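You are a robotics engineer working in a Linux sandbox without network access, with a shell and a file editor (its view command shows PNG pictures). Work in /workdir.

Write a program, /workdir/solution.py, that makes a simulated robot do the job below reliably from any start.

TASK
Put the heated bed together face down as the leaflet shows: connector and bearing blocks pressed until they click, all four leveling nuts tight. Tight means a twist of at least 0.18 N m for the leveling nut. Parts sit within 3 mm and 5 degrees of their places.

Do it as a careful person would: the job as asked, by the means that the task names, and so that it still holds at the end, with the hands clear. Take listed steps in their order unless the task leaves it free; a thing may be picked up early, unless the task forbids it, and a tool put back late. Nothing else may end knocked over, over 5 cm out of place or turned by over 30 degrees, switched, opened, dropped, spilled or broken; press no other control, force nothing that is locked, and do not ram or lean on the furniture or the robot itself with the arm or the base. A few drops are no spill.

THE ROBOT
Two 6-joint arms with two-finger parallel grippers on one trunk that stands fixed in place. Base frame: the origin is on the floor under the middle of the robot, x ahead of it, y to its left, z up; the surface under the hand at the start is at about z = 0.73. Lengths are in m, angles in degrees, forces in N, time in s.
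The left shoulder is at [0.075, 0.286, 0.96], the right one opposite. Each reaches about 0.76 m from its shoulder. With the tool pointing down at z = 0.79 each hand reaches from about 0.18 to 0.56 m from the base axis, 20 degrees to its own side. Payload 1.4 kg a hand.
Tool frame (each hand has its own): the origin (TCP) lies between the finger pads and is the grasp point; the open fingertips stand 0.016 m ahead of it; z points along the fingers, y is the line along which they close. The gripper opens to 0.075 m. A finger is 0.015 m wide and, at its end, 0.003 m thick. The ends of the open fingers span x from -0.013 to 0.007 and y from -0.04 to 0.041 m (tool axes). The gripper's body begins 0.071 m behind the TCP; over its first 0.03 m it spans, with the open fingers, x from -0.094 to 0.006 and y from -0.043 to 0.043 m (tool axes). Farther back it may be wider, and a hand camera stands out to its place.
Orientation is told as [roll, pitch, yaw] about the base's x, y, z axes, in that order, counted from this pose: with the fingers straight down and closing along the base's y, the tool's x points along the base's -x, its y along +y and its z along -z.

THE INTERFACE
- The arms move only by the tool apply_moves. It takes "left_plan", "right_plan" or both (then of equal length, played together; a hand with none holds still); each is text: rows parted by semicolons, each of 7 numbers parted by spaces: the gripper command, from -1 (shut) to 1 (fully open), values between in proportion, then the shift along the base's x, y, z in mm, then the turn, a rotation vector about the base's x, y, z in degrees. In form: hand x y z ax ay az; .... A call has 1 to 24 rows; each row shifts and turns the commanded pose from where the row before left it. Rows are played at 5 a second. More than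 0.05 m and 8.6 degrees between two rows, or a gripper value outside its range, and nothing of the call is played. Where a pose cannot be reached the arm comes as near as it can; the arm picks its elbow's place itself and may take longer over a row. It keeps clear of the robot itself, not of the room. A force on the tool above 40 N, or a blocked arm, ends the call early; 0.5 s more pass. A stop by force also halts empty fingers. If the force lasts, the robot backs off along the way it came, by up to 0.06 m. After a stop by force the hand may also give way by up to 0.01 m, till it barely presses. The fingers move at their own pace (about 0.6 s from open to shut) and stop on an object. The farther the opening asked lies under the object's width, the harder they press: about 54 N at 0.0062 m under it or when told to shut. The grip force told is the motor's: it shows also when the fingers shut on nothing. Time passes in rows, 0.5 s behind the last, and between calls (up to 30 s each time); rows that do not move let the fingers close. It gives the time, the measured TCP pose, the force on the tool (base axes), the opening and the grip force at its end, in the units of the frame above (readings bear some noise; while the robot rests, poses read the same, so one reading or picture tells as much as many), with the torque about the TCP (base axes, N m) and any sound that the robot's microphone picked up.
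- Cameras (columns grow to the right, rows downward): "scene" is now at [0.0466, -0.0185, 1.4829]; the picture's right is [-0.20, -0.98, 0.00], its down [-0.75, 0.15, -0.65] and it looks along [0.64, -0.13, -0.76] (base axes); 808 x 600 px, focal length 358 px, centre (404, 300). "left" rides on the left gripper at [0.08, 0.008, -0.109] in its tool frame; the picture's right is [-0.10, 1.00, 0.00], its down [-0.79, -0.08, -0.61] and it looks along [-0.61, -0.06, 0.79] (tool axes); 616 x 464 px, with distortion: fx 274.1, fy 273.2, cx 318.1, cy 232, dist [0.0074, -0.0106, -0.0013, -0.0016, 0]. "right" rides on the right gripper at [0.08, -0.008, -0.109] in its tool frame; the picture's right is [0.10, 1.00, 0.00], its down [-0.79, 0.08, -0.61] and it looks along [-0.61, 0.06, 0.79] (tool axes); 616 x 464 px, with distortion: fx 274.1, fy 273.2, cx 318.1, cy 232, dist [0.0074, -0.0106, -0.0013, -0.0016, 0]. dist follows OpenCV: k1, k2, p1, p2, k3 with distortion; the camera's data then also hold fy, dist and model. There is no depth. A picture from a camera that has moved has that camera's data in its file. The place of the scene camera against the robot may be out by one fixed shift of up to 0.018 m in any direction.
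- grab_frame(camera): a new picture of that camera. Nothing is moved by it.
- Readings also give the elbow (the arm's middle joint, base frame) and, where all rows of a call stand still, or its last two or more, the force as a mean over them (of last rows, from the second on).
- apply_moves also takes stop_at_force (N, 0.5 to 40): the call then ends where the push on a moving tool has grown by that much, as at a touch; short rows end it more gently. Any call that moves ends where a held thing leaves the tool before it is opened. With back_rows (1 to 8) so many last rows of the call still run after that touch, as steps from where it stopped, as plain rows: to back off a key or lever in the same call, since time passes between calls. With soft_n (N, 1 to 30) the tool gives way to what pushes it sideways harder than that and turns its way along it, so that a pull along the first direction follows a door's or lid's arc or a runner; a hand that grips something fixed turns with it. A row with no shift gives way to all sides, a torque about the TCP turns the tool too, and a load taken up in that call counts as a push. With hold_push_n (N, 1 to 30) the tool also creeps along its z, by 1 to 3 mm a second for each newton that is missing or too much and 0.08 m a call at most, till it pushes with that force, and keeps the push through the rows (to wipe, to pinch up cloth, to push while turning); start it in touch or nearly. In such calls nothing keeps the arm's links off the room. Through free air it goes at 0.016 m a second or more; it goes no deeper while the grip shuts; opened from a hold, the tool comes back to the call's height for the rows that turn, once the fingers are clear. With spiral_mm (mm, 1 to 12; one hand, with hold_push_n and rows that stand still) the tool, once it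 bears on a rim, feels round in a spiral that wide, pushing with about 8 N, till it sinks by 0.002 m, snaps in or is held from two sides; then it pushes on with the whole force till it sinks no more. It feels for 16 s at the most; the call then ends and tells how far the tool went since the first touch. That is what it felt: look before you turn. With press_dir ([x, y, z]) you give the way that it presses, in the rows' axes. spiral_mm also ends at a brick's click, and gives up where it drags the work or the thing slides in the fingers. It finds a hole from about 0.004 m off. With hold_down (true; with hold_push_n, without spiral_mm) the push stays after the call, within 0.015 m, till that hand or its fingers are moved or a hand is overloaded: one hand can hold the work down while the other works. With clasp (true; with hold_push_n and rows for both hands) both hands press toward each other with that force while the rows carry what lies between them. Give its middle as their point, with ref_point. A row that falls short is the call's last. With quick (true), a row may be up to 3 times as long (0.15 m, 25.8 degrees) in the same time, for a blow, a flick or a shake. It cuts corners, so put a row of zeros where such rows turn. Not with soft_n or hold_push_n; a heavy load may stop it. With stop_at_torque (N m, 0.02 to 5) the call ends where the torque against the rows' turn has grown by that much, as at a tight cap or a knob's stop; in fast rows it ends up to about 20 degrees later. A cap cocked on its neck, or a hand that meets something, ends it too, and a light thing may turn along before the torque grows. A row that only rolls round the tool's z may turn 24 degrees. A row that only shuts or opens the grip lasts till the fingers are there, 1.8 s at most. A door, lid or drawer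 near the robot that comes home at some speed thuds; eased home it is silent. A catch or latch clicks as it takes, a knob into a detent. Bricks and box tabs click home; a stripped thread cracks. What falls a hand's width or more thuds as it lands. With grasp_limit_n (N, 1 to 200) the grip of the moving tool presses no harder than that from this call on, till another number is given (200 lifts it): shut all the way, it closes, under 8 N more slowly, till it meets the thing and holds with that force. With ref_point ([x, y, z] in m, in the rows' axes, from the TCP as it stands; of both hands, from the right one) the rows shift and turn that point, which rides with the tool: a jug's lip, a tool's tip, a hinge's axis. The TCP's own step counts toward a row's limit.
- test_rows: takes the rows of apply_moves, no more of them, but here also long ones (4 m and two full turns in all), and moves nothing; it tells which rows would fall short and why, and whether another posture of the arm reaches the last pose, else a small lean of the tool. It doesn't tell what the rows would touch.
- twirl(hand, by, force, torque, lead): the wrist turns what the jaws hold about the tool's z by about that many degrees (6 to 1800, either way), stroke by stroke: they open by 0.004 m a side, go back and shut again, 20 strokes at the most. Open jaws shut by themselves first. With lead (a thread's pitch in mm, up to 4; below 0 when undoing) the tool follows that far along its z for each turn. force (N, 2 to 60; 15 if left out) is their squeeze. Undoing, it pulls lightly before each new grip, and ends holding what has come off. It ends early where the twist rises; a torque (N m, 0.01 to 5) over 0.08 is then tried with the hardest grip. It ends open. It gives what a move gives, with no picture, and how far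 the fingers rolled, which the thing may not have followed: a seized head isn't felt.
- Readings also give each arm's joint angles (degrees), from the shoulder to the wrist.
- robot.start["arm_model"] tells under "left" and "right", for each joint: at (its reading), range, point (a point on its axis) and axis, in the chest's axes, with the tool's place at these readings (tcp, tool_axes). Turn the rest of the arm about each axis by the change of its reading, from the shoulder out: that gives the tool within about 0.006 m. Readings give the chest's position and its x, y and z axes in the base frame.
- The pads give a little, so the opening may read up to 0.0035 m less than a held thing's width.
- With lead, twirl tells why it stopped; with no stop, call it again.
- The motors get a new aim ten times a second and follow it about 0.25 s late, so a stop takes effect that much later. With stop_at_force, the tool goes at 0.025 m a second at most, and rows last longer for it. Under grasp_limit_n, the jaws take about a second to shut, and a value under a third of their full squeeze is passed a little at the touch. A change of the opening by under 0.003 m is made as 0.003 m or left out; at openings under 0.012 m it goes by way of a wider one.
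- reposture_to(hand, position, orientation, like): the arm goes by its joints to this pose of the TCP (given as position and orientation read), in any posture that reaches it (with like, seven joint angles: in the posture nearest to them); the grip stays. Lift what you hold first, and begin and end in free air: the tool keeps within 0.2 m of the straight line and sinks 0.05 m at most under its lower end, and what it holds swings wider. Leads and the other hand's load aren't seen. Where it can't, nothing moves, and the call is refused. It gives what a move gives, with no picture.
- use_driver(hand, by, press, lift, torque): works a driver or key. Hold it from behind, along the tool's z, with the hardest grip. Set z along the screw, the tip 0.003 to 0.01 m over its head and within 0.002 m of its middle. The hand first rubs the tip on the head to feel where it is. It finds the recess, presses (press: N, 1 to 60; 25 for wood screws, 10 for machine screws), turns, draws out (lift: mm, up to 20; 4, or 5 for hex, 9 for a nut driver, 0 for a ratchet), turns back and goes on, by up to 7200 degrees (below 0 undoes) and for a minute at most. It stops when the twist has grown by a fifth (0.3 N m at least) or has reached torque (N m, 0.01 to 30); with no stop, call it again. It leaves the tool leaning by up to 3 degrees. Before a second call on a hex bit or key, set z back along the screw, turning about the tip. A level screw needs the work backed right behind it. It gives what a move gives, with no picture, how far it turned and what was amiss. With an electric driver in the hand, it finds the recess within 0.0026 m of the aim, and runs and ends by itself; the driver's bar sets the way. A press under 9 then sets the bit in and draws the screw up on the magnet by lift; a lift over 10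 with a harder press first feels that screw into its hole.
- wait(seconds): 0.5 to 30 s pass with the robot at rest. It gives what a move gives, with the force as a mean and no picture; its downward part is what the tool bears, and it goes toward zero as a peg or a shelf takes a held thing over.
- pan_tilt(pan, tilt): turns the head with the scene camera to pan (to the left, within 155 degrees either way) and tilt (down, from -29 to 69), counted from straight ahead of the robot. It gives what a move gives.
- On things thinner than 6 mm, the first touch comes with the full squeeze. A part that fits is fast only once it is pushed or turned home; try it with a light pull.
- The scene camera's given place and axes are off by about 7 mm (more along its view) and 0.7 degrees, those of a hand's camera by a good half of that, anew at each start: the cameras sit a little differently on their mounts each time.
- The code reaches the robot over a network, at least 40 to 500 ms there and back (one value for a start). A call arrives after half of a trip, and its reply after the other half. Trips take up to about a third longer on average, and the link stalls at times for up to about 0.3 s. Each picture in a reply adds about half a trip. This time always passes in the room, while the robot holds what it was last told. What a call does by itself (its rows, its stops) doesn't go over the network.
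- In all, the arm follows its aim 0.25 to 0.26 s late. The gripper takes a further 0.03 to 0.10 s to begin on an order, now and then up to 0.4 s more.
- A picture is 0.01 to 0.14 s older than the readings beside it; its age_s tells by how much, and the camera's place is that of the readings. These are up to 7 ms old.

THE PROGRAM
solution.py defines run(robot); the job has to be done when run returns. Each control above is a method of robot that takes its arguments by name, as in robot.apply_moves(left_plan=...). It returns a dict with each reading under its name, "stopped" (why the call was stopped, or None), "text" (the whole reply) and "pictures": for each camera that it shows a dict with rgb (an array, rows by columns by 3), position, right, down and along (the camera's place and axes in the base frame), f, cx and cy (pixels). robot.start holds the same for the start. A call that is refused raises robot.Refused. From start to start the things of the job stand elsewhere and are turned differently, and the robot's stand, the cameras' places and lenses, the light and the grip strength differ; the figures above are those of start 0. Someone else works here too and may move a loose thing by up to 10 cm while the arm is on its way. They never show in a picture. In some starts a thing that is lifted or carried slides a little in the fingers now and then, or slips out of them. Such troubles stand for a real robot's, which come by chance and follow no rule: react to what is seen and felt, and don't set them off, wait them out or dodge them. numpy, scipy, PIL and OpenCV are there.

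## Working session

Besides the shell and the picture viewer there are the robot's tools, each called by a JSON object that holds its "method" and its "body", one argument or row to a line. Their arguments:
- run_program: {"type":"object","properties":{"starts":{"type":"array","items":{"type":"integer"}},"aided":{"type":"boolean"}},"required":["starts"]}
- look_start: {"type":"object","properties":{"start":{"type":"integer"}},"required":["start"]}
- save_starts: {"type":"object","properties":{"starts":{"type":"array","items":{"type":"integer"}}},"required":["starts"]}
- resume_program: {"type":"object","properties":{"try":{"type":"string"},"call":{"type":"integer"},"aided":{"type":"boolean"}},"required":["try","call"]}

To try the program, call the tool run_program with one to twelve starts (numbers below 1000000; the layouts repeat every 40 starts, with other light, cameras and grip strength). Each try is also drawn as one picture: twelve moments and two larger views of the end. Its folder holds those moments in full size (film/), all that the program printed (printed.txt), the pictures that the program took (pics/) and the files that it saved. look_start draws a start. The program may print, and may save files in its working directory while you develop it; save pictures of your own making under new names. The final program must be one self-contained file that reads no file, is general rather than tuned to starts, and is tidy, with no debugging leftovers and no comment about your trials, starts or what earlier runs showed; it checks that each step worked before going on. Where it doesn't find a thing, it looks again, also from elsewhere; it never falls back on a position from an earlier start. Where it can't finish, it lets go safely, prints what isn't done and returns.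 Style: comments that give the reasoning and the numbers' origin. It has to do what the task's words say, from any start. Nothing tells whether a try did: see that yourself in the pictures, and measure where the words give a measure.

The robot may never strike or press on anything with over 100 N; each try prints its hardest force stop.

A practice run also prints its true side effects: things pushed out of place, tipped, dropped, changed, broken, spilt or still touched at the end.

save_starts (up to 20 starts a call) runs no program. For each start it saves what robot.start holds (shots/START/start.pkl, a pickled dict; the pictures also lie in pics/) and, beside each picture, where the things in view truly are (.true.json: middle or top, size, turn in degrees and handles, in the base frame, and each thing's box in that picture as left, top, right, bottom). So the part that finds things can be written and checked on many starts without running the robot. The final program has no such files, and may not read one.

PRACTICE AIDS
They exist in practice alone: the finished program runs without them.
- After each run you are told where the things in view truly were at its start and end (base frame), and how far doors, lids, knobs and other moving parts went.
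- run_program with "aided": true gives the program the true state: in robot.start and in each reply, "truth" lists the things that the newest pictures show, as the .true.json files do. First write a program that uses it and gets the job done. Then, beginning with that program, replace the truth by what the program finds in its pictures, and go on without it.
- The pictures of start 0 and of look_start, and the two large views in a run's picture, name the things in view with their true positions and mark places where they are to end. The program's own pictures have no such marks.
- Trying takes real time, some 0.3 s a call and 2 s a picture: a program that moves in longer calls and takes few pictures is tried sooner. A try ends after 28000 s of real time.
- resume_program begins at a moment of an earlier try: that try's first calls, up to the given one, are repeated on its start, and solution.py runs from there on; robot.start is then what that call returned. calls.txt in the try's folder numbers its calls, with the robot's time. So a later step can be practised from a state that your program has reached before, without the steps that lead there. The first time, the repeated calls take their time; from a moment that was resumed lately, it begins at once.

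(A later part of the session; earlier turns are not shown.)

```bash
cd /workdir; cut -c1-190 runs/044_start107/log.txt | grep -v "^   look\|^  at \|^spots" | head -110
```

```text
SAVED c01_296 call 296 cpu 0.7
  pressed home connector -9.04 []
TROUBLE the connector is not in its place 542.2 assemble do make_fast
  in place? strain relief 0.76 [ 0.3 -0.7 -0.3 -1.1 -0.1 -0.5] 112 #314 TRUE-mine [-1.  -0.5 -0.3] tilt 0 yaw -1
examine connector False 0.38 [227.5 245.  740. ] [232.5 232.1 725.9] tilt 180.0 #333 TRUE-mine [ 218.2 -585.9   25.1] tilt 90 yaw 44
examine connector True 0.28 [227.5 245.  740. ] [232.9 236.8 750.7] tilt 90.0 #335 TRUE-mine [ 217.8 -590.6    0.3] tilt 90 yaw 2
examine connector False 0.83 [ 457.5 -355.   752. ] [ 452.9 -354.2  751. ] tilt 90.0 #340 TRUE-mine [-1.3  0.6 -0. ] tilt 90 yaw -36
SAVED c01_340 call 340 cpu 6.91
===== 608.7 connector  cost 9.46 right from [ 452.9 -354.2  751. ] 90.0 to [357.5 193.8 751. ] 90.0 tilts 30.0 30.0 [-10.    0.    9.3] 12.0 [60. 65. 57. 24. -1. -2.]
  take connector 0.78 [-0.8 -2.1 -0.1 -0.  -0.  -0.3] 0 open 40.9 #344 TRUE-mine [-0.5  2.8  0.1] tilt 90 yaw -41
  take connector 0.71 [2.5 2.4 0.2 0.  0.  0.7] 0 open 40.9 #348 TRUE-mine [-3.   0.2 -0.2] tilt 90 yaw 31
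  shut 11.3 12.0 28.0
  set [-2.4 -1.7 -1.7 -0.7  0.5  0.4]
examine connector False 0.78 [360.  200.9 749.1] [359.  199.6 751. ] tilt 90.0 #369 TRUE-mine [-0.2  0.6 -0. ] tilt 90 yaw 3
===== 660.2 connector  cost 6.29 left from [359.  199.6 751. ] 90.0 to [ 362.5 -247.5  742. ] 0.0 tilts 36.0 54.0 [-9.3  0.  21.8] 12.0 [-67.  64.  70.  -3.  28.  23.]
  take connector 0.81 [-0.8  0.5  0.  -0.  -0.   0.8] 0 open 39.0 #373 TRUE-mine [ 0.7  0.1 -0. ] tilt 90 yaw 15
  take connector 0.92 [-0.1 -1.5  0.   0.   0.  -0. ] 0 open 39.0 #378 TRUE-mine [ 0.7  1.6 -0. ] tilt 90 yaw -18
  shut 11.1 12.0 36.1
  set [-1.3 -2.3  3.2 -0.5 -0.3  0.3]
examine connector False 0.89 [ 361.2 -249.7  755.2] [ 360.6 -249.5  752. ] tilt 0.0 #397 TRUE-mine [-1.3  0.7 -0. ] tilt 0 yaw 1
===== 709.8 connector final cost 1.55 right from [ 360.6 -249.5  752. ] 0.0 to [ 415.1 -144.6  746.8] 0.0 tilts 0.0 0.0 [ 0.   0.  26.5] 18.0 [30. 41. 98. 37. -0. 56.]
  take connector 0.86 [ 0.4  0.3 -0.   0.   0.   0.4] 0 open 46.2 #402 TRUE-mine [-1.6  0.3 -0. ] tilt 0 yaw 0
  take connector 0.89 [-0.1 -0.5 -0.   0.   0.  -0. ] 0 open 46.2 #404 TRUE-mine [-1.5  0.8  0. ] tilt 0 yaw 0
  shut 17.0 18.0 34.2
  try 735.5 looks 2 miss [ 0.4 -0.5  0.  -0.2  0.2  0.1] height 2.75
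HACK no press
  try 761.1 looks 4 miss [ 0.8 -0.4  0.  -0.6 -0.1 -0.1] height 2.81
  try 785.5 looks 2 miss [ 0.3  0.7  0.   0.8 -0.4  0.1] height 3.67
  try 806.8 looks 3 miss [-0.6  0.6  0.  -0.1  0.2 -0. ] height 3.3
  try 830.6 looks 3 miss [-0.9  0.5  0.  -0.1  1.   0. ] height 3.63
  try 850.4 looks 2 miss [-0.9  0.6  0.   0.5 -0.4 -0.2] height 3.74
TROUBLE the connector does not go in 862.6 assemble do mount put_on fit_connector
  set [ 0.1  0.1 -1.   0.   0.4  0.1]
examine connector False 0.89 [ 360.8 -249.5  751. ] [ 360.1 -250.9  752. ] tilt 0.0 #537 TRUE-mine [ 1.5 -0.3 -0. ] tilt 0 yaw 0
  in place? strain relief 0.72 [-0.1  0.2 -0.7 -0.3  2.3  0.6] 90 #544 TRUE-mine [ 0.5  0.9 -0.3] tilt 0 yaw 0
SAVED c01_559 call 559 cpu 25.89
===== 922.0 connector final cost 1.99 right from [ 360.1 -250.9  752. ] 0.0 to [ 411.3 -146.7  746.8] 0.0 tilts 12.0 12.0 [-0.  -2.8 28.2] 18.0 [ 25.  35. 107.  28.  10.  59.]
  take connector 0.87 [ 0.5  1.6 -0.   0.  -0.  -0.3] 0 open 45.9 #563 TRUE-mine [ 0.9 -0.4  0. ] tilt 0 yaw 1
  take connector 0.93 [ 0.8 -0.8 -0.   0.  -0.   0.2] 0 open 45.9 #566 TRUE-mine [0.1 0.4 0. ] tilt 0 yaw 0
  shut 17.0 18.0 34.3
  try 946.7 looks 3 miss [-0.8 -0.7  0.   0.  -0.1 -0.3] height 3.4
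  try 965.9 looks 2 miss [-0.1  0.5  0.  -0.1  0.9  0.4] height 2.01
  try 991.1 looks 3 miss [-0.1 -0.   0.   0.4 -0.5 -0. ] height 4.12
  try 1011.1 looks 3 miss [-0.2  0.2  0.   0.5 -0.6 -0.2] height 5.19
  try 1031.1 looks 2 miss [ 0.7  0.6  0.  -0.4  0.8 -0. ] height 4.26
HACK no press
  try 1057.3 looks 3 miss [-0.8  0.3  0.  -0.3 -0.1  0. ] height 4.34
TROUBLE the connector does not go in 1069.5 assemble do mount put_on fit_connector
  set [-1.6 -1.1 -1.  -0.3  0.9  0.2]
examine connector False 0.9 [ 358.7 -251.9  751. ] [ 358.8 -253.   752. ] tilt 0.0 #693 TRUE-mine [ 1.   0.3 -0. ] tilt 0 yaw -0
  in place? strain relief 0.75 [ 0.   0.6 -1.3 -0.1  2.4  1.6] 92 #700 TRUE-mine [ 0.1  0.2 -0.3] tilt 0 yaw 1
SAVED c01_714 call 714 cpu 39.47
===== 1130.3 connector final cost 2.34 right from [ 358.8 -253.   752. ] 0.0 to [ 406.  -147.3  746.8] 0.0 tilts 0.0 0.0 [ 0.   0.  26.5] 12.0 [ 21.  43.  95.  38.  -0. -29.]
  take connector 0.94 [-0.3 -0.7 -0.   0.   0.  -1. ] 82 open 36.0 #718 TRUE-mine [ 1.2 -0.1  0. ] tilt 0 yaw 0
  take connector 0.92 [ 0.1  0.1 -0.   0.  -0.   0.7] 75 open 36.0 #721 TRUE-mine [ 1.1 -0.   0. ] tilt 0 yaw -0
  shut 11.2 12.0 28.6
  try 1155.3 looks 2 miss [ 0.5  0.2  0.  -0.6 -0.2 -0. ] height 3.05
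  try 1175.1 looks 2 miss [-0.9 -0.2  0.   0.6  0.6 -0.1] height 1.76
  try 1193.9 looks 2 miss [ 0.2  1.   0.  -0.4 -0.1  0.3] height 5.47
  press 10 True [0.1, 0.0, 10.6] [-0.1  0.3  0.2 -0.2  0.1  0. ] []
  press 16 True [0.4, 1.3, 15.3] [-0.   0.6  0.3 -0.6  0.  -0. ] []
TEXT #780 1212.2 apply_moves ['heard: snap']
  press 22 True [0.0, 1.7, 20.6] [-0.1  1.1  0.5 -1.2  0.1  0. ] ['snap']
HACK pop
SAVED c02_783 call 783 cpu 43.45
===== 1216.6 short spacer final cost 1.44 right from [265.9 100.6 736.5] 0.0 to [ 463.3 -149.3  753.8] 0.0 tilts 18.0 18.0 [-3.6  0.  18.4] 16.0 [ 20.  39. 101.  21.   9.  30.]
  take short spacer 0.93 [-1.3  0.4 -0.  -0.   0.   0. ] 0 open 44.0 #788 TRUE-mine [ 2.3  0.6 -0.5] tilt 0 yaw 0
  take short spacer 0.87 [ 1.7 -0.8 -0.  -0.  -0.   0. ] 0 open 44.0 #792 TRUE-mine [ 0.7  1.4 -0.5] tilt 0 yaw 0
  shut 13.5 16.0 34.3
  try 1248.8 looks 3 miss [0.4 0.6 0.  0.4 0.9 0.7] height 3.69
   depth fix [ 0.3  0.4 -0.4]
  in place? short spacer 0.86 [ 0.1  0.1  0.4  0.7 -1.7  0. ] 145 #816 TRUE-mine [ 0.1  0.4 -0.3] tilt 0 yaw 0
  in place? strain relief 0.76 [ 0.5  0.2  0.5 -0.6 -0.3  0.9] 97 #823 TRUE-mine [ 0.1  0.2 -0.3] tilt 0 yaw 0
  in place? connector 0.78 [ 0.2 -0.7 -0.8 -1.1  0.4  0.7] 130 #825 TRUE-mine [ 0.2  0.1 -0.3] tilt 0 yaw 0
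  in place? short spacer 0.84 [ 0.2 -0.  -0.1 -1.3 -1.2  0. ] 97 #827 TRUE-mine [ 0.1  0.4 -0.3] tilt 0 yaw 0
SAVED c01_841 call 841 cpu 47.71
  press 10 True [0.8, 1.1, 10.7] [-0.1  0.2  0.1  0.  -0.  -0. ] []
  press 16 True [1.1, -0.4, 16.4] [ 0.   0.3  0.1  0.1  0.  -0. ] []
  press 22 True [1.7, 0.7, 21.9] [ 0.   0.6  0.3  0.1  0.  -0. ] []
  press 28 True [1.8, 2.4, 26.7] [ 0.   0.8  0.5  0.1  0.  -0.1] []
  press 34 True [2.0, 2.1, 30.9] [ 0.1  1.4  0.6 -0.1  0.1 -0.1] []
  press 41 True [2.3, 1.4, 35.5] [ 0.2  1.6  0.7 -0.2  0.1 -0.1] []
TEXT #855 1315.8 apply_moves ['stopped in row 1 (right hand): the arm was blocked (hand on something outside); the commanded pose is now the measured one']
  pressed home connector 1.68 ['snap', 'pop', 'snap']
SAVED c03_856 call 856 cpu 48.02
END 856 1317.6 cpu 48.02
```

```bash
cd /workdir; awk '/===== 709.8/,/HACK pop/' runs/044_start107/log.txt | cut -c1-175 | grep -v "^spots\|examine\|in place" | head -210
```

```text
===== 709.8 connector final cost 1.55 right from [ 360.6 -249.5  752. ] 0.0 to [ 415.1 -144.6  746.8] 0.0 tilts 0.0 0.0 [ 0.   0.  26.5] 18.0 [30. 41. 98. 37. -0. 56.]
  take connector 0.86 [ 0.4  0.3 -0.   0.   0.   0.4] 0 open 46.2 #402 TRUE-mine [-1.6  0.3 -0. ] tilt 0 yaw 0
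  take connector 0.89 [-0.1 -0.5 -0.   0.   0.  -0. ] 0 open 46.2 #404 TRUE-mine [-1.5  0.8  0. ] tilt 0 yaw 0
  shut 17.0 18.0 34.2
   look 0.8 0  moved [ 0.1 -0.1 -0.  -0.  -0.   0.1] 0 #407 TRUE-mine [-1.4  0.2  0. ] tilt 0 yaw 0
   look 0.58 123  moved [-0.  -0.  -0.7  0.  -0.  -0. ] 7 #412 TRUE-mine [-0.4  0.5 -0.7] tilt 1 yaw 0
   look 0.65 117  moved [0. 0. 0. 0. 0. 0.] 0 #417 TRUE-mine [-0.3 -0.3  0.1] tilt 12 yaw 0
  try 735.5 looks 2 miss [ 0.4 -0.5  0.  -0.2  0.2  0.1] height 2.75
   look 0.69 117 S moved [0. 0. 0. 0. 0. 0.] 0 #419 TRUE-mine [ 0.  -0.4 -0.4] tilt 11 yaw 0
  at [ 2.9 -3.   8.8 -6.  -9.   0.1] read [ 2.7 -3.2  8.2] [-0.7, -1.3, 5.0]
   look 0.52 112 S moved [0. 0. 0. 0. 0. 0.] 0 #421 TRUE-mine [ 0.3  0.  -0.4] tilt 10 yaw 1
  at [ 0.1  0.1  7.8 -5.6 -8.3 -1.2] read [-1.5  2.3  7. ] [1.2, 2.1, 3.6]
   look 0.56 114 S moved [-0.  -0.1 -0.3 -0.   0.  -0. ] 0 #423 TRUE-mine [0.7 0.1 0.2] tilt 10 yaw 0
  at [ 0.   0.6  7.1 -5.5 -8.2 -1.1] read [-2.4  3.7  5.4] [2.1, 2.8, 6.0]
   look 0.58 113 S moved [0. 0. 0. 0. 0. 0.] 0 #425 TRUE-mine [ 0.7  0.  -0.3] tilt 10 yaw -0
  at [ 0.1  0.5  6.6 -5.5 -8.3 -1.2] read [-2.3  3.9  4.3] [1.1, 2.0, 9.1]
   look 0.59 107 S moved [0. 0. 0. 0. 0. 0.] 7 #426 TRUE-mine [ 0.7 -0.  -0.3] tilt 10 yaw -0
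  at [ 0.1  0.6  6.6 -5.6 -8.2 -1.2] read [-2.3  3.9  4.3] [1.1, 2.0, 9.1]
   look 0.6 101 S moved [0. 0. 0. 0. 0. 0.] 1 #428 TRUE-mine [ 0.5 -0.3  0.2] tilt 1 yaw 1
  at [ 0.2  0.5  6.   0.3 -0.4 -1.5] read [-0.4  2.5  4.8] [-1.8, -1.3, 5.2]
HACK no press
   look 0.6 105 S moved [0. 0. 0. 0. 0. 0.] 1 #429 TRUE-mine [ 0.7 -0.3  0.1] tilt 1 yaw 1
  at [ 0.2  0.6  6.1  0.2 -0.3 -1.6] read [-0.4  2.5  4.8] [-1.8, -1.3, 5.2]
   look 0.6 107  moved [0. 0. 0. 0. 0. 0.] 7 #431 TRUE-mine [ 0.2 -0.1 -0.1] tilt 1 yaw 0
   look 0.63 117  moved [0. 0. 0. 0. 0. 0.] 0 #435 TRUE-mine [ 0.1  0.1 -0.5] tilt 11 yaw -0
   look 0.67 122  moved [0. 0. 0. 0. 0. 0.] 0 #439 TRUE-mine [ 0.5  0.  -0.1] tilt 11 yaw -0
   look 0.64 122  moved [0. 0. 0. 0. 0. 0.] 0 #441 TRUE-mine [ 0.3 -0.8  0. ] tilt 11 yaw -0
  try 761.1 looks 4 miss [ 0.8 -0.4  0.  -0.6 -0.1 -0.1] height 2.81
   look 0.65 118 S moved [0. 0. 0. 0. 0. 0.] 0 #443 TRUE-mine [ 0.2 -0.  -0.1] tilt 11 yaw -0
  at [  3.7   1.4   8.5   3.4 -10.   -0.1] read [4.  1.7 7.1] [-1.8, -1.0, 2.5]
   look 0.56 117 S moved [0. 0. 0. 0. 0. 0.] 0 #445 TRUE-mine [ 0.8  0.2 -0.1] tilt 10 yaw 0
  at [ 0.  -0.6  8.4  2.9 -8.9 -0.6] read [-2.5 -1.9  7.1] [-0.9, 2.8, 3.1]
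   look 0.53 117 S moved [0. 0. 0. 0. 0. 0.] 0 #447 TRUE-mine [ 0.8 -0.9  0. ] tilt 10 yaw 0
  at [ 0.  -0.6  8.3  2.9 -8.9 -0.5] read [-3.6 -2.1  7. ] [-2.1, 3.7, 4.0]
   look 0.56 119 S moved [0. 0. 0. 0. 0. 0.] 0 #449 TRUE-mine [-0.5 -0.9 -0.7] tilt 10 yaw 0
  at [ 0.2  0.1  7.   2.9 -8.8 -0.6] read [-3.6 -1.2  4.7] [-1.3, 2.9, 7.7]
   look 0.56 119 S moved [0. 0. 0. 0. 0. 0.] 7 #450 TRUE-mine [-0.5 -0.9 -0.6] tilt 10 yaw 0
  at [ 0.2  0.1  7.   2.9 -8.8 -0.6] read [-3.6 -1.2  4.7] [-1.3, 2.9, 7.7]
   look 0.53 103  moved [0. 0. 0. 0. 0. 0.] 7 #452 TRUE-mine [-0.4 -0.5 -0.3] tilt 10 yaw 0
   look 0.75 103  moved [0. 0. 0. 0. 0. 0.] 0 #461 TRUE-mine [-0.6 -0.4  0.1] tilt 10 yaw 0
  try 785.5 looks 2 miss [ 0.3  0.7  0.   0.8 -0.4  0.1] height 3.67
   look 0.61 101 S moved [0. 0. 0. 0. 0. 0.] 0 #463 TRUE-mine [-0.1 -0.5  0.1] tilt 10 yaw 0
  at [-2.  -2.3  8.3 -5.9  8.2  0.2] read [-2.  -2.5  7.9] [-1.1, -1.1, 4.3]
   look 0.75 101 S moved [0. 0. 0. 0. 0. 0.] 0 #465 TRUE-mine [ 0.8 -0.9 -0.1] tilt 9 yaw 1
  at [ 0.2 -0.1  7.4 -5.6  7.7 -0.9] read [2.1 1.1 6.8] [1.9, -0.8, 2.6]
   look 0.71 100 S moved [0. 0. 0. 0. 0. 0.] 0 #467 TRUE-mine [ 0.6 -0.9  0.2] tilt 9 yaw -0
  at [ 0.2  0.7  7.1 -5.5  7.6 -1.1] read [2.6 2.7 6.2] [3.0, 0.0, 4.1]
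   look 0.71 101 S moved [0. 0. 0. 0. 0. 0.] 0 #469 TRUE-mine [ 0.5 -0.9 -0.1] tilt 9 yaw -0
  at [ 0.2  0.6  6.4 -5.5  7.5 -1. ] read [2.6 3.3 4.6] [2.4, -1.0, 8.0]
   look 0.71 101 S moved [0. 0. 0. 0. 0. 0.] 1 #470 TRUE-mine [ 0.5 -0.9 -0.1] tilt 9 yaw -0
  at [ 0.2  0.6  6.5 -5.5  7.6 -1. ] read [2.6 3.3 4.6] [2.4, -1.0, 8.0]
   look 0.7 100  moved [0. 0. 0. 0. 0. 0.] 1 #472 TRUE-mine [ 0.2 -0.8 -0.3] tilt 9 yaw -0
   look 0.68 114  moved [0. 0. 0. 0. 0. 0.] 0 #476 TRUE-mine [ 0.4 -0.5  0.2] tilt 11 yaw 1
   look 0.69 111  moved [0. 0. 0. 0. 0. 0.] 0 #479 TRUE-mine [ 0.7 -0.6  0.6] tilt 11 yaw 1
  try 806.8 looks 3 miss [-0.6  0.6  0.  -0.1  0.2 -0. ] height 3.3
   look 0.6 115 S moved [0. 0. 0. 0. 0. 0.] 0 #481 TRUE-mine [ 0.8 -0.6  0.3] tilt 11 yaw 0
  at [ 1.9 -2.3  8.1 -5.8 -9.   0. ] read [ 1.8 -1.5  6.9] [-2.0, -0.1, 2.5]
   look 0.58 114 S moved [0. 0. 0. 0. 0. 0.] 0 #483 TRUE-mine [ 0.2 -0.2  0.3] tilt 11 yaw 1
  at [ 0.2 -0.1  7.  -5.6 -8.7 -1.2] read [-1.5  2.4  5.6] [1.4, 2.7, 5.0]
   look 0.57 113 S moved [0. 0. 0. 0. 0. 0.] 0 #485 TRUE-mine [ 0.7 -0.2 -0.4] tilt 11 yaw 1
  at [ 0.2  0.5  6.8 -5.5 -8.6 -1.2] read [-2.6  3.8  4.5] [3.4, 3.8, 5.2]
   look 0.57 115 S moved [0. 0. 0. 0. 0. 0.] 0 #487 TRUE-mine [ 0.7 -1.2  0. ] tilt 11 yaw 1
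  at [ 0.2  0.5  6.3 -5.5 -8.7 -1.4] read [-2.4  4.1  3.4] [1.9, 2.3, 9.4]
   look 0.58 114 S moved [0. 0. 0. 0. 0. 0.] 7 #488 TRUE-mine [ 0.7 -1.2  0. ] tilt 11 yaw 1
  at [ 0.2  0.5  6.3 -5.5 -8.7 -1.4] read [-2.4  4.1  3.4] [1.9, 2.3, 9.4]
   look 0.6 88  moved [0. 0. 0. 0. 0. 0.] 7 #490 TRUE-mine [ 2.3  1.2 -0.5] tilt 10 yaw 1
   look 0.56 125  moved [0. 0. 0. 0. 0. 0.] 0 #497 TRUE-mine [ 0.4 -0.9 -0.5] tilt 11 yaw 1
   look 0.66 118  moved [0. 0. 0. 0. 0. 0.] 0 #499 TRUE-mine [ 0.5 -0.7  0.2] tilt 10 yaw 1
  try 830.6 looks 3 miss [-0.9  0.5  0.  -0.1  1.   0. ] height 3.63
   look 0.66 118 S moved [0. 0. 0. 0. 0. 0.] 0 #501 TRUE-mine [ 1.  -0.7 -0.1] tilt 10 yaw 1
  at [ 2.9  1.3  8.4  3.5 -9.2  0.1] read [2.4 2.1 7. ] [-1.7, -1.1, 2.9]
   look 0.57 107 S moved [0. 0. 0. 0. 0. 0.] 0 #503 TRUE-mine [ 0.9 -0.2 -0. ] tilt 9 yaw 1
  at [ 0.  -0.6  8.4  3.1 -8.3 -0.6] read [-0.9 -0.8  6.9] [-1.8, 2.0, 3.4]
   look 0.55 117 S moved [0. 0. 0. 0. 0. 0.] 0 #505 TRUE-mine [ 0.8 -0.  -0. ] tilt 9 yaw 0
  at [-0.  -0.6  8.3  3.1 -8.3 -0.5] read [-2.  -1.4  7.1] [-3.8, 3.5, 3.5]
   look 0.53 115 S moved [0. 0. 0. 0. 0. 0.] 0 #507 TRUE-mine [ 0.5 -0.1 -0.1] tilt 9 yaw -1
  at [ 0.1  0.1  7.4  3.1 -8.2 -0.8] read [-2.  -0.1  5.1] [-2.3, 3.0, 8.5]
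   look 0.52 116 S moved [0. 0. 0. 0. 0. 0.] 7 #508 TRUE-mine [-0.5 -0.1 -0.1] tilt 9 yaw 0
  at [ 0.1  0.1  7.4  3.2 -8.3 -0.8] read [-2.  -0.1  5.1] [-2.3, 3.0, 8.5]
   look 0.53 112  moved [0. 0. 0. 0. 0. 0.] 7 #510 TRUE-mine [-0.6 -0.1 -0.4] tilt 9 yaw 0
   look 0.68 104  moved [0. 0. 0. 0. 0. 0.] 0 #515 TRUE-mine [-0.4 -0.4  0.1] tilt 10 yaw -0
  try 850.4 looks 2 miss [-0.9  0.6  0.   0.5 -0.4 -0.2] height 3.74
   look 0.64 102 S moved [0. 0. 0. 0. 0. 0.] 0 #517 TRUE-mine [-0.2 -0.5 -0.1] tilt 10 yaw -0
  at [-3.1 -2.6  8.5 -6.2  8.  -0.2] read [-3.5 -2.   7.5] [-2.3, -0.2, 2.9]
   look 0.63 100 S moved [0. 0. 0. 0. 0. 0.] 0 #519 TRUE-mine [ 0.9 -0.2  0.2] tilt 10 yaw -0
  at [-1.6 -0.3  8.2 -6.1  7.8 -1. ] read [0.  1.2 6.9] [0.3, -0.9, 4.4]
   look 0.76 101 S moved [0. 0. 0. 0. 0. 0.] 0 #521 TRUE-mine [ 0.8 -0.1 -0.1] tilt 9 yaw 1
  at [ 0.1  0.8  7.4 -5.6  7.4 -1. ] read [2.4 3.5 5.8] [2.0, -0.8, 3.5]
   look 0.7 100 S moved [0. 0. 0. 0. 0. 0.] 0 #523 TRUE-mine [ 0.7 -0.1 -0.3] tilt 9 yaw 1
  at [ 0.1  0.7  6.7 -5.9  7.3 -1.3] read [2.6 3.4 3.9] [1.0, -0.9, 10.1]
   look 0.71 101 S moved [0. 0. 0. 0. 0. 0.] 1 #524 TRUE-mine [ 0.7 -0.1 -0.3] tilt 9 yaw 1
  at [ 0.1  0.7  6.7 -6.   7.3 -1.3] read [2.6 3.4 3.9] [1.0, -0.9, 10.1]
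TROUBLE the connector does not go in 862.6 assemble do mount put_on fit_connector
   look 0.8 0  moved [0. 0. 0. 0. 0. 0.] 1 #528 TRUE-mine [ 2.1 -1.   0.5] tilt 1 yaw 1
  set [ 0.1  0.1 -1.   0.   0.4  0.1]
SAVED c01_559 call 559 cpu 25.89
===== 922.0 connector final cost 1.99 right from [ 360.1 -250.9  752. ] 0.0 to [ 411.3 -146.7  746.8] 0.0 tilts 12.0 12.0 [-0.  -2.8 28.2] 18.0 [ 25.  35. 107.  28.  10.  59.]
  take connector 0.87 [ 0.5  1.6 -0.   0.  -0.  -0.3] 0 open 45.9 #563 TRUE-mine [ 0.9 -0.4  0. ] tilt 0 yaw 1
  take connector 0.93 [ 0.8 -0.8 -0.   0.  -0.   0.2] 0 open 45.9 #566 TRUE-mine [0.1 0.4 0. ] tilt 0 yaw 0
  shut 17.0 18.0 34.3
   look 0.79 0  moved [ 0.2 -0.5 -0.  -0.  -0.   0. ] 0 #569 TRUE-mine [0.  0.2 0. ] tilt 0 yaw 1
   look 0.55 129  moved [0. 0. 0. 0. 0. 0.] 7 #574 TRUE-mine [ 0.1 -0.3  0.2] tilt 1 yaw 0
   look 0.7 117  moved [0. 0. 0. 0. 0. 0.] 0 #578 TRUE-mine [ 0.7 -0.6 -0.1] tilt 10 yaw 1
   look 0.64 114  moved [0. 0. 0. 0. 0. 0.] 0 #580 TRUE-mine [ 0.5 -0.2  0.4] tilt 11 yaw 1
  try 946.7 looks 3 miss [-0.8 -0.7  0.   0.  -0.1 -0.3] height 3.4
   look 0.54 110 S moved [0. 0. 0. 0. 0. 0.] 0 #582 TRUE-mine [ 0.9 -0.1 -0.2] tilt 11 yaw 1
  at [-2.6 -3.6  8.5 -6.6  8.5 -0.3] read [-3.3 -3.7  7.5] [-1.5, -0.6, 4.1]
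   look 0.63 117 S moved [0. 0. 0. 0. 0. 0.] 0 #584 TRUE-mine [ 0.4 -0.5 -0.3] tilt 10 yaw 0
  at [ 0.7 -0.5  7.7 -5.8  7.5 -1.7] read [2.  0.9 6.6] [0.7, -1.8, 2.8]
   look 0.61 114 S moved [0. 0. 0. 0. 0. 0.] 0 #586 TRUE-mine [ 0.6 -0.7 -0.1] tilt 9 yaw 0
  at [ 0.7  0.7  7.4 -5.5  7.6 -1.7] read [2.  3.1 6. ] [2.1, -1.5, 3.7]
   look 0.59 111 S moved [0. 0. 0. 0. 0. 0.] 0 #588 TRUE-mine [ 0.2 -0.5 -0.4] tilt 9 yaw 1
  at [ 0.6  0.3  6.8 -5.4  7.6 -1.4] read [2.1 3.8 4.3] [1.6, -1.2, 7.5]
   look 0.61 113 S moved [0. 0. 0. 0. 0. 0.] 1 #589 TRUE-mine [ 0.3 -0.6 -0.4] tilt 9 yaw 1
  at [ 0.6  0.4  6.7 -5.5  7.7 -1.5] read [2.1 3.8 4.3] [1.6, -1.2, 7.5]
   look 0.61 110  moved [0. 0. 0. 0. 0. 0.] 1 #591 TRUE-mine [ 0.1 -0.5  0.4] tilt 9 yaw 1
   look 0.62 98  moved [0. 0. 0. 0. 0. 0.] 0 #595 TRUE-mine [-0.   0.  -0.2] tilt 10 yaw 1
  try 965.9 looks 2 miss [-0.1  0.5  0.  -0.1  0.9  0.4] height 2.01
   look 0.58 106 S moved [0. 0. 0. 0. 0. 0.] 0 #597 TRUE-mine [-0.6  0.1 -0.2] tilt 10 yaw 0
  at [ 3.  -2.7  8.5 -6.  -8.3  0.4] read [ 2.6 -2.1  7. ] [-1.7, -0.6, 5.4]
   look 0.49 91 S moved [0. 0. 0. 0. 0. 0.] 0 #599 TRUE-mine [-0.4  0.   0.1] tilt 10 yaw 0
  at [ 0.8 -0.5  7.2 -5.4 -7.9 -1.1] read [-0.7  2.2  5.5] [0.5, 1.9, 4.4]
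   look 0.47 107 S moved [0. 0. 0. 0. 0. 0.] 0 #601 TRUE-mine [0.3 0.1 0.3] tilt 9 yaw 0
  at [ 0.6  0.2  7.  -5.3 -7.8 -0.9] read [-1.8  4.   4.2] [2.0, 2.7, 4.9]
   look 0.47 100 S moved [0. 0. 0. 0. 0. 0.] 0 #603 TRUE-mine [ 0.4 -0.8 -0.3] tilt 10 yaw -0
  at [ 0.6  0.2  6.7 -5.4 -7.8 -0.6] read [-1.9  4.3  3.2] [1.9, 2.6, 8.8]
   look 0.46 105 S moved [0. 0. 0. 0. 0. 0.] 7 #604 TRUE-mine [ 0.3 -0.9 -0.3] tilt 10 yaw 1
  at [ 0.6  0.2  6.6 -5.4 -7.8 -0.5] read [-1.9  4.3  3.2] [1.9, 2.6, 8.8]
   look 0.49 105  moved [0. 0. 0. 0. 0. 0.] 7 #606 TRUE-mine [-0.6 -0.9  0.3] tilt 9 yaw 1
   look 0.66 118  moved [0. 0. 0. 0. 0. 0.] 0 #612 TRUE-mine [ 0.4 -0.3 -0.1] tilt 10 yaw 0
   look 0.61 113  moved [0. 0. 0. 0. 0. 0.] 0 #615 TRUE-mine [ 0.  -0.7 -0.3] tilt 10 yaw 0
  try 991.1 looks 3 miss [-0.1 -0.   0.   0.4 -0.5 -0. ] height 4.12
   look 0.51 104 S moved [0. 0. 0. 0. 0. 0.] 0 #617 TRUE-mine [-0.3  0.1 -0.2] tilt 11 yaw 0
  at [-1.9  3.   8.6  8.2  6.8 -0. ] read [-2.3  4.1  7.3] [-1.3, -1.5, 3.6]
   look 0.63 115 S moved [0. 0. 0. 0. 0. 0.] 0 #619 TRUE-mine [-0.3 -0.4  0.3] tilt 10 yaw 0
  at [ 0.5 -0.5  8.   7.2  6.3 -0.6] read [ 1.7 -1.5  6.9] [-2.7, -2.0, 0.9]
   look 0.62 117 S moved [0. 0. 0. 0. 0. 0.] 0 #621 TRUE-mine [ 0.4 -0.4  0.2] tilt 9 yaw 0
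  at [ 0.5 -0.8  8.1  7.1  6.2 -0.8] read [ 2.4 -2.8  7.3] [-3.6, -3.5, 1.7]
   look 0.59 111 S moved [0. 0. 0. 0. 0. 0.] 0 #623 TRUE-mine [-0.2 -0.4 -0.1] tilt 9 yaw 0
  at [ 0.5 -0.4  7.4  7.3  6.  -0.9] read [ 3.  -1.5  5.4] [-3.3, -2.4, 7.1]
   look 0.6 107 S moved [0. 0. 0. 0. 0. 0.] 1 #624 TRUE-mine [-0.2 -0.4 -0.1] tilt 9 yaw 0
  at [ 0.5 -0.4  7.4  7.3  6.  -0.8] read [ 3.  -1.5  5.4] [-3.3, -2.4, 7.1]
   look 0.59 112  moved [0. 0. 0. 0. 0. 0.] 7 #626 TRUE-mine [-0.3 -0.3 -0.2] tilt 10 yaw 0
   look 0.71 116  moved [0. 0. 0. 0. 0. 0.] 0 #630 TRUE-mine [-0.4 -0.6 -0.2] tilt 10 yaw -0
   look 0.67 119  moved [0. 0. 0. 0. 0. 0.] 0 #632 TRUE-mine [-0.4 -0.4 -0.4] tilt 10 yaw -0
  try 1011.1 looks 3 miss [-0.2  0.2  0.   0.5 -0.6 -0.2] height 5.19
   look 0.54 108 S moved [0. 0. 0. 0. 0. 0.] 0 #634 TRUE-mine [-0.2 -0.4 -0.1] tilt 10 yaw -0
  at [-2.5 -2.6  8.4 -6.   8.2 -0.2] read [-2.8 -2.6  7.3] [-1.0, -1.0, 3.6]
   look 0.6 114 S moved [0. 0. 0. 0. 0. 0.] 0 #636 TRUE-mine [ 0.  -0.7 -0.3] tilt 9 yaw -0
  at [ 0.6  0.1  7.6 -5.3  7.3 -1.3] read [1.7 1.5 6.3] [1.8, 0.1, 3.8]
   look 0.62 112 S moved [0. 0. 0. 0. 0. 0.] 0 #638 TRUE-mine [-0.5 -0.7 -0.1] tilt 9 yaw 0
  at [ 0.6  0.6  7.4 -5.1  7.3 -1.6] read [2.6 2.9 6. ] [3.7, -1.5, 4.4]
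   look 0.59 115 S moved [0. 0. 0. 0. 0. 0.] 0 #640 TRUE-mine [-0.8 -0.7 -0.4] tilt 9 yaw -0
  at [ 0.6  0.4  6.8 -5.2  7.3 -1.2] read [2.1 3.8 4.3] [1.6, -1.3, 7.8]
   look 0.61 112 S moved [0. 0. 0. 0. 0. 0.] 1 #641 TRUE-mine [-0.7 -0.7 -0.4] tilt 9 yaw -0
  at [ 0.6  0.4  6.7 -5.2  7.3 -1.2] read [2.1 3.8 4.3] [1.6, -1.3, 7.8]
   look 0.66 115  moved [0. 0. 0. 0. 0. 0.] 1 #643 TRUE-mine [-1.1 -0.5  0.4] tilt 9 yaw -0
   look 0.56 91  moved [0. 0. 0. 0. 0. 0.] 0 #648 TRUE-mine [-0.9 -0.3 -0.4] tilt 11 yaw 0
  try 1031.1 looks 2 miss [ 0.7  0.6  0.  -0.4  0.8 -0. ] height 4.26
   look 0.61 104 S moved [0. 0. 0. 0. 0. 0.] 0 #650 TRUE-mine [-0.4 -0.8 -0.3] tilt 11 yaw 0
  at [ 3.8 -2.5  8.7 -6.5 -8.5  0. ] read [ 3.4 -2.2  7.7] [-0.7, 0.0, 3.9]
   look 0.45 106 S moved [0. 0. 0. 0. 0. 0.] 0 #652 TRUE-mine [-0.5 -0.3  0.3] tilt 10 yaw 0
  at [ 0.6  0.1  7.1 -5.8 -7.9 -1.1] read [-1.1  2.7  5.4] [1.2, 1.6, 4.8]
   look 0.48 106 S moved [0. 0. 0. 0. 0. 0.] 0 #654 TRUE-mine [ 0.6 -1.3 -0.6] tilt 10 yaw 1
  at [ 0.6  0.3  6.9 -5.6 -8.  -1.2] read [-2.   3.8  4.6] [2.4, 3.0, 6.8]
   look 0.51 106 S moved [0. 0. 0. 0. 0. 0.] 0 #656 TRUE-mine [ 0.7 -1.2 -0.1] tilt 10 yaw 1
  at [ 0.5  0.3  6.5 -5.8 -7.9 -1.3] read [-2.3  4.4  3.4] [2.3, 2.5, 10.4]
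   look 0.52 108 S moved [0. 0. 0. 0. 0. 0.] 7 #657 TRUE-mine [ 0.6 -1.2 -0.1] tilt 10 yaw 1
  at [ 0.6  0.3  6.5 -5.8 -8.  -1.3] read [-2.3  4.4  3.4] [2.3, 2.5, 10.4]
   look 0.53 118 S moved [0. 0. 0. 0. 0. 0.] 7 #659 TRUE-mine [ 0.4 -1.3  0.3] tilt 0 yaw 1
  at [ 0.5  0.2  5.9 -0.1 -0.5 -1.3] read [-1.   3.1  4. ] [0.1, -0.1, 4.9]
HACK no press
   look 0.54 107 S moved [0. 0. 0. 0. 0. 0.] 7 #660 TRUE-mine [ 0.4 -1.3  0.3] tilt 0 yaw 0
  at [ 0.5  0.1  5.9 -0.1 -0.4 -1.3] read [-1.   3.1  4. ] [0.1, -0.1, 4.9]
   look 0.54 105  moved [0. 0. 0. 0. 0. 0.] 7 #662 TRUE-mine [ 0.3 -1.2  0.2] tilt 0 yaw 0
   look 0.63 118  moved [0. 0. 0. 0. 0. 0.] 0 #668 TRUE-mine [-0.3 -1.  -0.3] tilt 9 yaw 1
   look 0.61 114  moved [0. 0. 0. 0. 0. 0.] 0 #670 TRUE-mine [ 0.3 -1.   0.5] tilt 10 yaw 0
  try 1057.3 looks 3 miss [-0.8  0.3  0.  -0.3 -0.1  0. ] height 4.34
   look 0.52 101 S moved [0. 0. 0. 0. 0. 0.] 0 #672 TRUE-mine [ 0.1 -0.2 -0.3] tilt 10 yaw 0
  at [-2.7  3.4  8.6  7.4  7.4 -0.1] read [-3.   4.   7.2] [-0.8, -0.9, 3.6]
   look 0.62 116 S moved [0. 0. 0. 0. 0. 0.] 0 #674 TRUE-mine [ 0.2 -0.7  0.5] tilt 9 yaw 1
  at [ 0.6 -0.1  7.8  6.4  6.8 -0.6] read [ 0.6 -1.5  6.9] [-2.4, -2.1, 1.3]
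   look 0.6 115 S moved [0. 0. 0. 0. 0. 0.] 0 #676 TRUE-mine [ 0.5 -0.6  0.2] tilt 9 yaw 1
  at [ 0.4 -0.8  8.1  6.   6.7 -0.9] read [ 1.3 -3.2  7.1] [-5.9, -3.0, 1.0]
   look 0.59 116 S moved [0. 0. 0. 0. 0. 0.] 0 #678 TRUE-mine [ 0.1 -0.7 -0. ] tilt 9 yaw 1
  at [ 0.6 -0.2  7.3  6.1  6.7 -0.8] read [ 1.7 -2.5  5.4] [-2.5, -1.4, 5.9]
   look 0.58 115 S moved [0. 0. 0. 0. 0. 0.] 7 #679 TRUE-mine [ 0.  -0.6 -0. ] tilt 9 yaw 1
  at [ 0.5 -0.3  7.4  6.2  6.7 -0.7] read [ 1.7 -2.5  5.4] [-2.5, -1.4, 5.9]
TROUBLE the connector does not go in 1069.5 assemble do mount put_on fit_connector
   look 0.8 0  moved [0. 0. 0. 0. 0. 0.] 1 #683 TRUE-mine [-1.9  0.7 -0. ] tilt 1 yaw 1
  set [-1.6 -1.1 -1.  -0.3  0.9  0.2]
SAVED c01_714 call 714 cpu 39.47
===== 1130.3 connector final cost 2.34 right from [ 358.8 -253.   752. ] 0.0 to [ 406.  -147.3  746.8] 0.0 tilts 0.0 0.0 [ 0.   0.  26.5] 12.0 [ 21.  43.  95.  38.  -0. -29.]
  take connector 0.94 [-0.3 -0.7 -0.   0.   0.  -1. ] 82 open 36.0 #718 TRUE-mine [ 1.2 -0.1  0. ] tilt 0 yaw 0
  take connector 0.92 [ 0.1  0.1 -0.   0.  -0.   0.7] 75 open 36.0 #721 TRUE-mine [ 1.1 -0.   0. ] tilt 0 yaw -0
  shut 11.2 12.0 28.6
   look 0.73 75  moved [-0.2 -0.5  0.  -0.  -0.   0. ] 0 #724 TRUE-mine [0.3 0.3 0. ] tilt 0 yaw 0
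   look 0.61 144  moved [0. 0. 0. 0. 0. 0.] 1 #729 TRUE-mine [-0.1 -0.3  0.2] tilt 0 yaw 1
   look 0.62 145  moved [0. 0. 0. 0. 0. 0.] 0 #734 TRUE-mine [-0.4  0.4 -0.2] tilt 11 yaw 0
  try 1155.3 looks 2 miss [ 0.5  0.2  0.  -0.6 -0.2 -0. ] height 3.05
   look 0.58 141 S moved [0. 0. 0. 0. 0. 0.] 0 #736 TRUE-mine [ 0.1  0.2 -0. ] tilt 10 yaw 0
  at [ 2.7  1.9  8.4  6.5 -8.2  0. ] read [2.5 1.8 7.2] [-1.1, -0.4, 3.5]
   look 0.48 138 S moved [0. 0. 0. 0. 0. 0.] 0 #738 TRUE-mine [-0.4  0.4 -0.6] tilt 9 yaw 1
  at [-0.2  0.   8.   6.  -7.1 -0.2] read [-3.9 -0.9  6.4] [2.5, 1.4, 3.2]
   look 0.49 138 S moved [0. 0. 0. 0. 0. 0.] 0 #740 TRUE-mine [-0.5  0.4 -0.6] tilt 9 yaw 1
  at [-0.2 -0.   7.9  6.  -7.  -0.2] read [-4.9 -1.8  5.5] [3.2, 3.2, 5.3]
   look 0.53 138 S moved [0. 0. 0. 0. 0. 0.] 0 #742 TRUE-mine [-0.7  0.4  0.1] tilt 9 yaw 1
  at [ 0.1 -0.1  7.2  6.  -7.1 -0.3] read [-5.2 -2.   4.2] [2.1, 2.3, 7.3]
   look 0.5 138 S moved [0. 0. 0. 0. 0. 0.] 7 #743 TRUE-mine [-0.7  0.4  0.1] tilt 9 yaw 1
  at [ 0.  -0.1  7.2  6.  -7.  -0.3] read [-5.2 -2.   4.2] [2.1, 2.3, 7.3]
```

```bash
cd /workdir; cat > tmp/cn.py <<'E'
import glob,re,numpy as np
def nums(s): return [float(x) for x in re.findall(r'-?\d+\.?\d*',s)]
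for f in sorted(glob.glob('/workdir/runs/0[34]*/log.txt')):
    if int(f.split('/')[-2][:3])<33: continue
    on=False; tries=[]
    for l in open(f):
        if l.startswith('====='): on='connector final' in l; w=l.split(']')[-2].split()[0] if on else ''
        if l.startswith('TROUBLE') or l.startswith('SAVED'): on=False
        if not on: continue
        if l.startswith('  try'): tries.append({'at':[],'press':[],'w':w})
        elif l.startswith('  at') and tries: tries[-1]['at'].append(nums(l.split(']')[0]))
        elif l.startswith('  press') and tries: tries[-1]['press'].append(l.split()[1]+('s' if 'snap' in l else ''))
    out=[]
    for t in tries:
        a=t['at']
        if len(a)<5: out.append('(short %s)'%t['press']); continue
        out.append(f"w{t['w'][:2]} {a[0][2]:.1f}>{a[4][2]:.1f} off{np.hypot(*a[4][:2]):.1f}"+(f" up{a[5][2]:.1f}" if len(a)>5 else '')+(' P'+t['press'][-1] if t['press'] else ''))
    if out: print(f.split('/')[-2],' | '.join(out))
E
python3 tmp/cn.py
```

```text
033_start11 w12 7.5>5.2 off0.7 up4.8 P22s
033_start16 w18 9.0>6.1 off0.4 up5.2 P16s
033_start19 w18 9.8>7.6 off0.2 up6.9 P22s
033_start24 w18 7.6>5.8 off1.1 | w18 8.0>6.5 off1.2 | w18 7.6>5.7 off1.0 | w18 8.0>5.8 off1.0 up5.1 P16s
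033_start25 w18 8.5>6.2 off0.9 up5.4 P16s
033_start28 w18 8.2>6.0 off0.7 up5.2 P16s
033_start30 w18 8.7>5.8 off0.8 up5.0 P16s
033_start5 w12 9.7>7.7 off0.5 up6.6 P16s
033_start9 w18 9.0>7.1 off1.1 | w18 8.3>6.9 off1.0 | w18 8.5>7.8 off1.2 | w18 8.4>6.4 off1.0 up5.6 P22s
035_start12 w12 8.5>6.6 off0.5 | w12 8.8>6.2 off0.1 up5.4 P16s
035_start13 w12 8.8>6.5 off0.1 up5.6 P16s
035_start14 w18 9.1>6.8 off0.2 up6.2 P16s
035_start17 w18 8.2>6.1 off0.6 up5.6 P16s
035_start18 w18 7.7>5.7 off0.8 | w18 7.9>6.7 off0.8 | w18 8.4>6.0 off0.9 up5.3 P16s
035_start2 w18 8.4>6.1 off0.6 up5.2 P16s
035_start20 w12 9.5>7.2 off0.3 up6.5 P16s
035_start22 w18 8.2>6.0 off0.9 up5.2 P16s
035_start6 w12 9.2>7.0 off0.0 up6.2 P16s
037_start63 w18 8.7>6.4 off0.4 up5.8 P16s
037_start66 w12 8.2>6.4 off0.4 | w12 8.1>6.3 off0.6 | w12 8.1>5.9 off0.8 up5.3 P16s
037_start69 w18 8.4>5.7 off0.8 up4.9 P22s
037_start71 w12 8.5>5.8 off0.4 up5.3 P16s
037_start72 w18 7.9>5.4 off1.1 up4.4 P16s
037_start74 w12 7.9>6.0 off1.2 | w12 7.8>5.6 off0.9 up4.8 P16s
037_start75 w18 7.8>6.0 off1.0 | w18 7.8>5.8 off1.1 | w18 7.7>5.9 off1.2 | w18 7.9>5.8 off1.1 up5.0 P16s
037_start76 w18 8.5>6.3 off0.5 up5.5 P22s
037_start77 w18 8.6>6.6 off0.5 up5.9 P22s
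037_start78 w18 7.8>5.3 off1.1 up4.3 P10s
040_start100 w12 8.5>6.3 off0.2 up5.6 P16s
040_start104 w18 6.6>5.1 off1.1 | w18 7.7>5.8 off1.1 | w18 7.4>5.2 off0.8 up4.7 P22s
040_start105 w18 8.4>6.3 off0.6 up5.4 P16s
040_start82 w18 8.2>6.1 off0.5 up5.3 P16s
040_start86 w12 8.7>6.0 off0.2 up5.2 P16s
040_start87 w18 7.4>5.6 off0.9 | w18 7.3>5.8 off0.9 | w18 7.7>5.5 off0.9 up4.6 P16s
040_start92 w18 8.1>6.4 off0.4 | w18 8.5>6.8 off0.4 | w18 8.3>6.5 off0.5 | w18 8.0>6.6 off0.4 | w18 8.1>6.5 off0.4 | w18 8.3>6.1 off0.5 up5.6 P16s
040_start93 w12 7.9>5.8 off0.4 up5.4 P22s
040_start95 w18 8.5>6.4 off0.5 up5.7 P22s
040_start97 w18 7.4>5.5 off0.9 | w18 7.0>5.7 off0.9 | w18 8.0>5.6 off0.5 up5.0 P22s
041_start108 w18 8.2>5.8 off1.0 up5.0 P16s
041_start110 w18 7.6>5.5 off1.3 up4.6 P16s
041_start135 w18 8.6>6.7 off1.0 | w18 9.1>6.9 off1.4 up5.8 P22s
041_start144 w18 8.9>5.8 off0.4 up5.2 P16s
041_start80 w18 8.6>6.3 off0.2 up5.5 P10s
041_start83 w18 8.3>6.4 off0.6 | w12 8.4>6.3 off0.4 up5.5 P22s
041_start85 w12 8.4>6.2 off0.4 up5.5 P22s
041_start89 w18 8.3>5.7 off0.8 up4.9 P16s
041_start91 w18 9.4>7.0 off0.2 up6.4 P22s
041_start99 w12 6.9>6.0 off0.6 | w12 8.3>6.5 off0.5 | w12 8.1>6.1 off0.7 up5.5 P16s
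043_start101 w12 8.8>7.0 off0.1 | w12 8.1>7.4 off0.1 | w12 8.6>6.6 off0.6 up6.0 P22s
043_start102 w18 8.5>6.2 off0.6 up5.5 P22s
043_start81 w18 8.0>5.9 off0.8 up5.1 P22s
043_start84 w18 8.2>6.5 off0.9 | w18 8.4>6.9 off1.0 | w18 8.4>6.6 off1.0 | w18 8.5>6.5 off1.0 | w18 8.4>6.4 off1.2 up5.5 P22s
043_start88 w18 7.6>5.7 off1.4 | w18 7.9>6.2 off0.7 | w18 7.0>5.3 off1.0 | w18 7.1>5.2 off1.3 | w18 7.5>6.0 off0.5 | w18 7.3>5.5 off0.9 | w12 8.9>6.7 off0.5 up6.1 P16s
043_start90 w12 8.7>6.8 off0.5 | w12 8.4>6.4 off0.5 | w12 8.7>6.8 off0.2 | w12 8.9>6.9 off0.6 up5.6 P16s
043_start94 w18 8.0>6.0 off0.7 | w18 7.9>6.2 off0.6 | w18 7.9>5.8 off0.8 up5.2 P16s
043_start96 w12 8.7>6.8 off0.2 | w12 8.8>5.8 off0.3 up6.0 P16s
043_start98 w18 7.9>6.1 off0.7 | w18 7.6>6.4 off0.5 | w18 8.2>6.1 off0.7 up5.2 P16s
044_start107 w18 8.8>6.6 off0.6 up6.0 | w18 8.5>7.0 off0.2 | w18 8.3>6.5 off0.6 | w18 8.1>6.3 off0.5 | w18 8.4>7.4 off0.1 | w18 8.5>6.7 off0.7 | w18 8.5>6.7 off0.7 | w18 8.5>6.6 off0.6 | w18 8.6>7.4 off0.6 | w18 8.4>6.7 off0.7 | w18 8.7>6.5 off0.7 up5.9 | w18 8.6>7.4 off0.6 | w12 8.4>7.2 off0.1 | w12 8.4>7.7 off0.1 | w12 8.8>6.7 off0.6 up6.0 P22s
```

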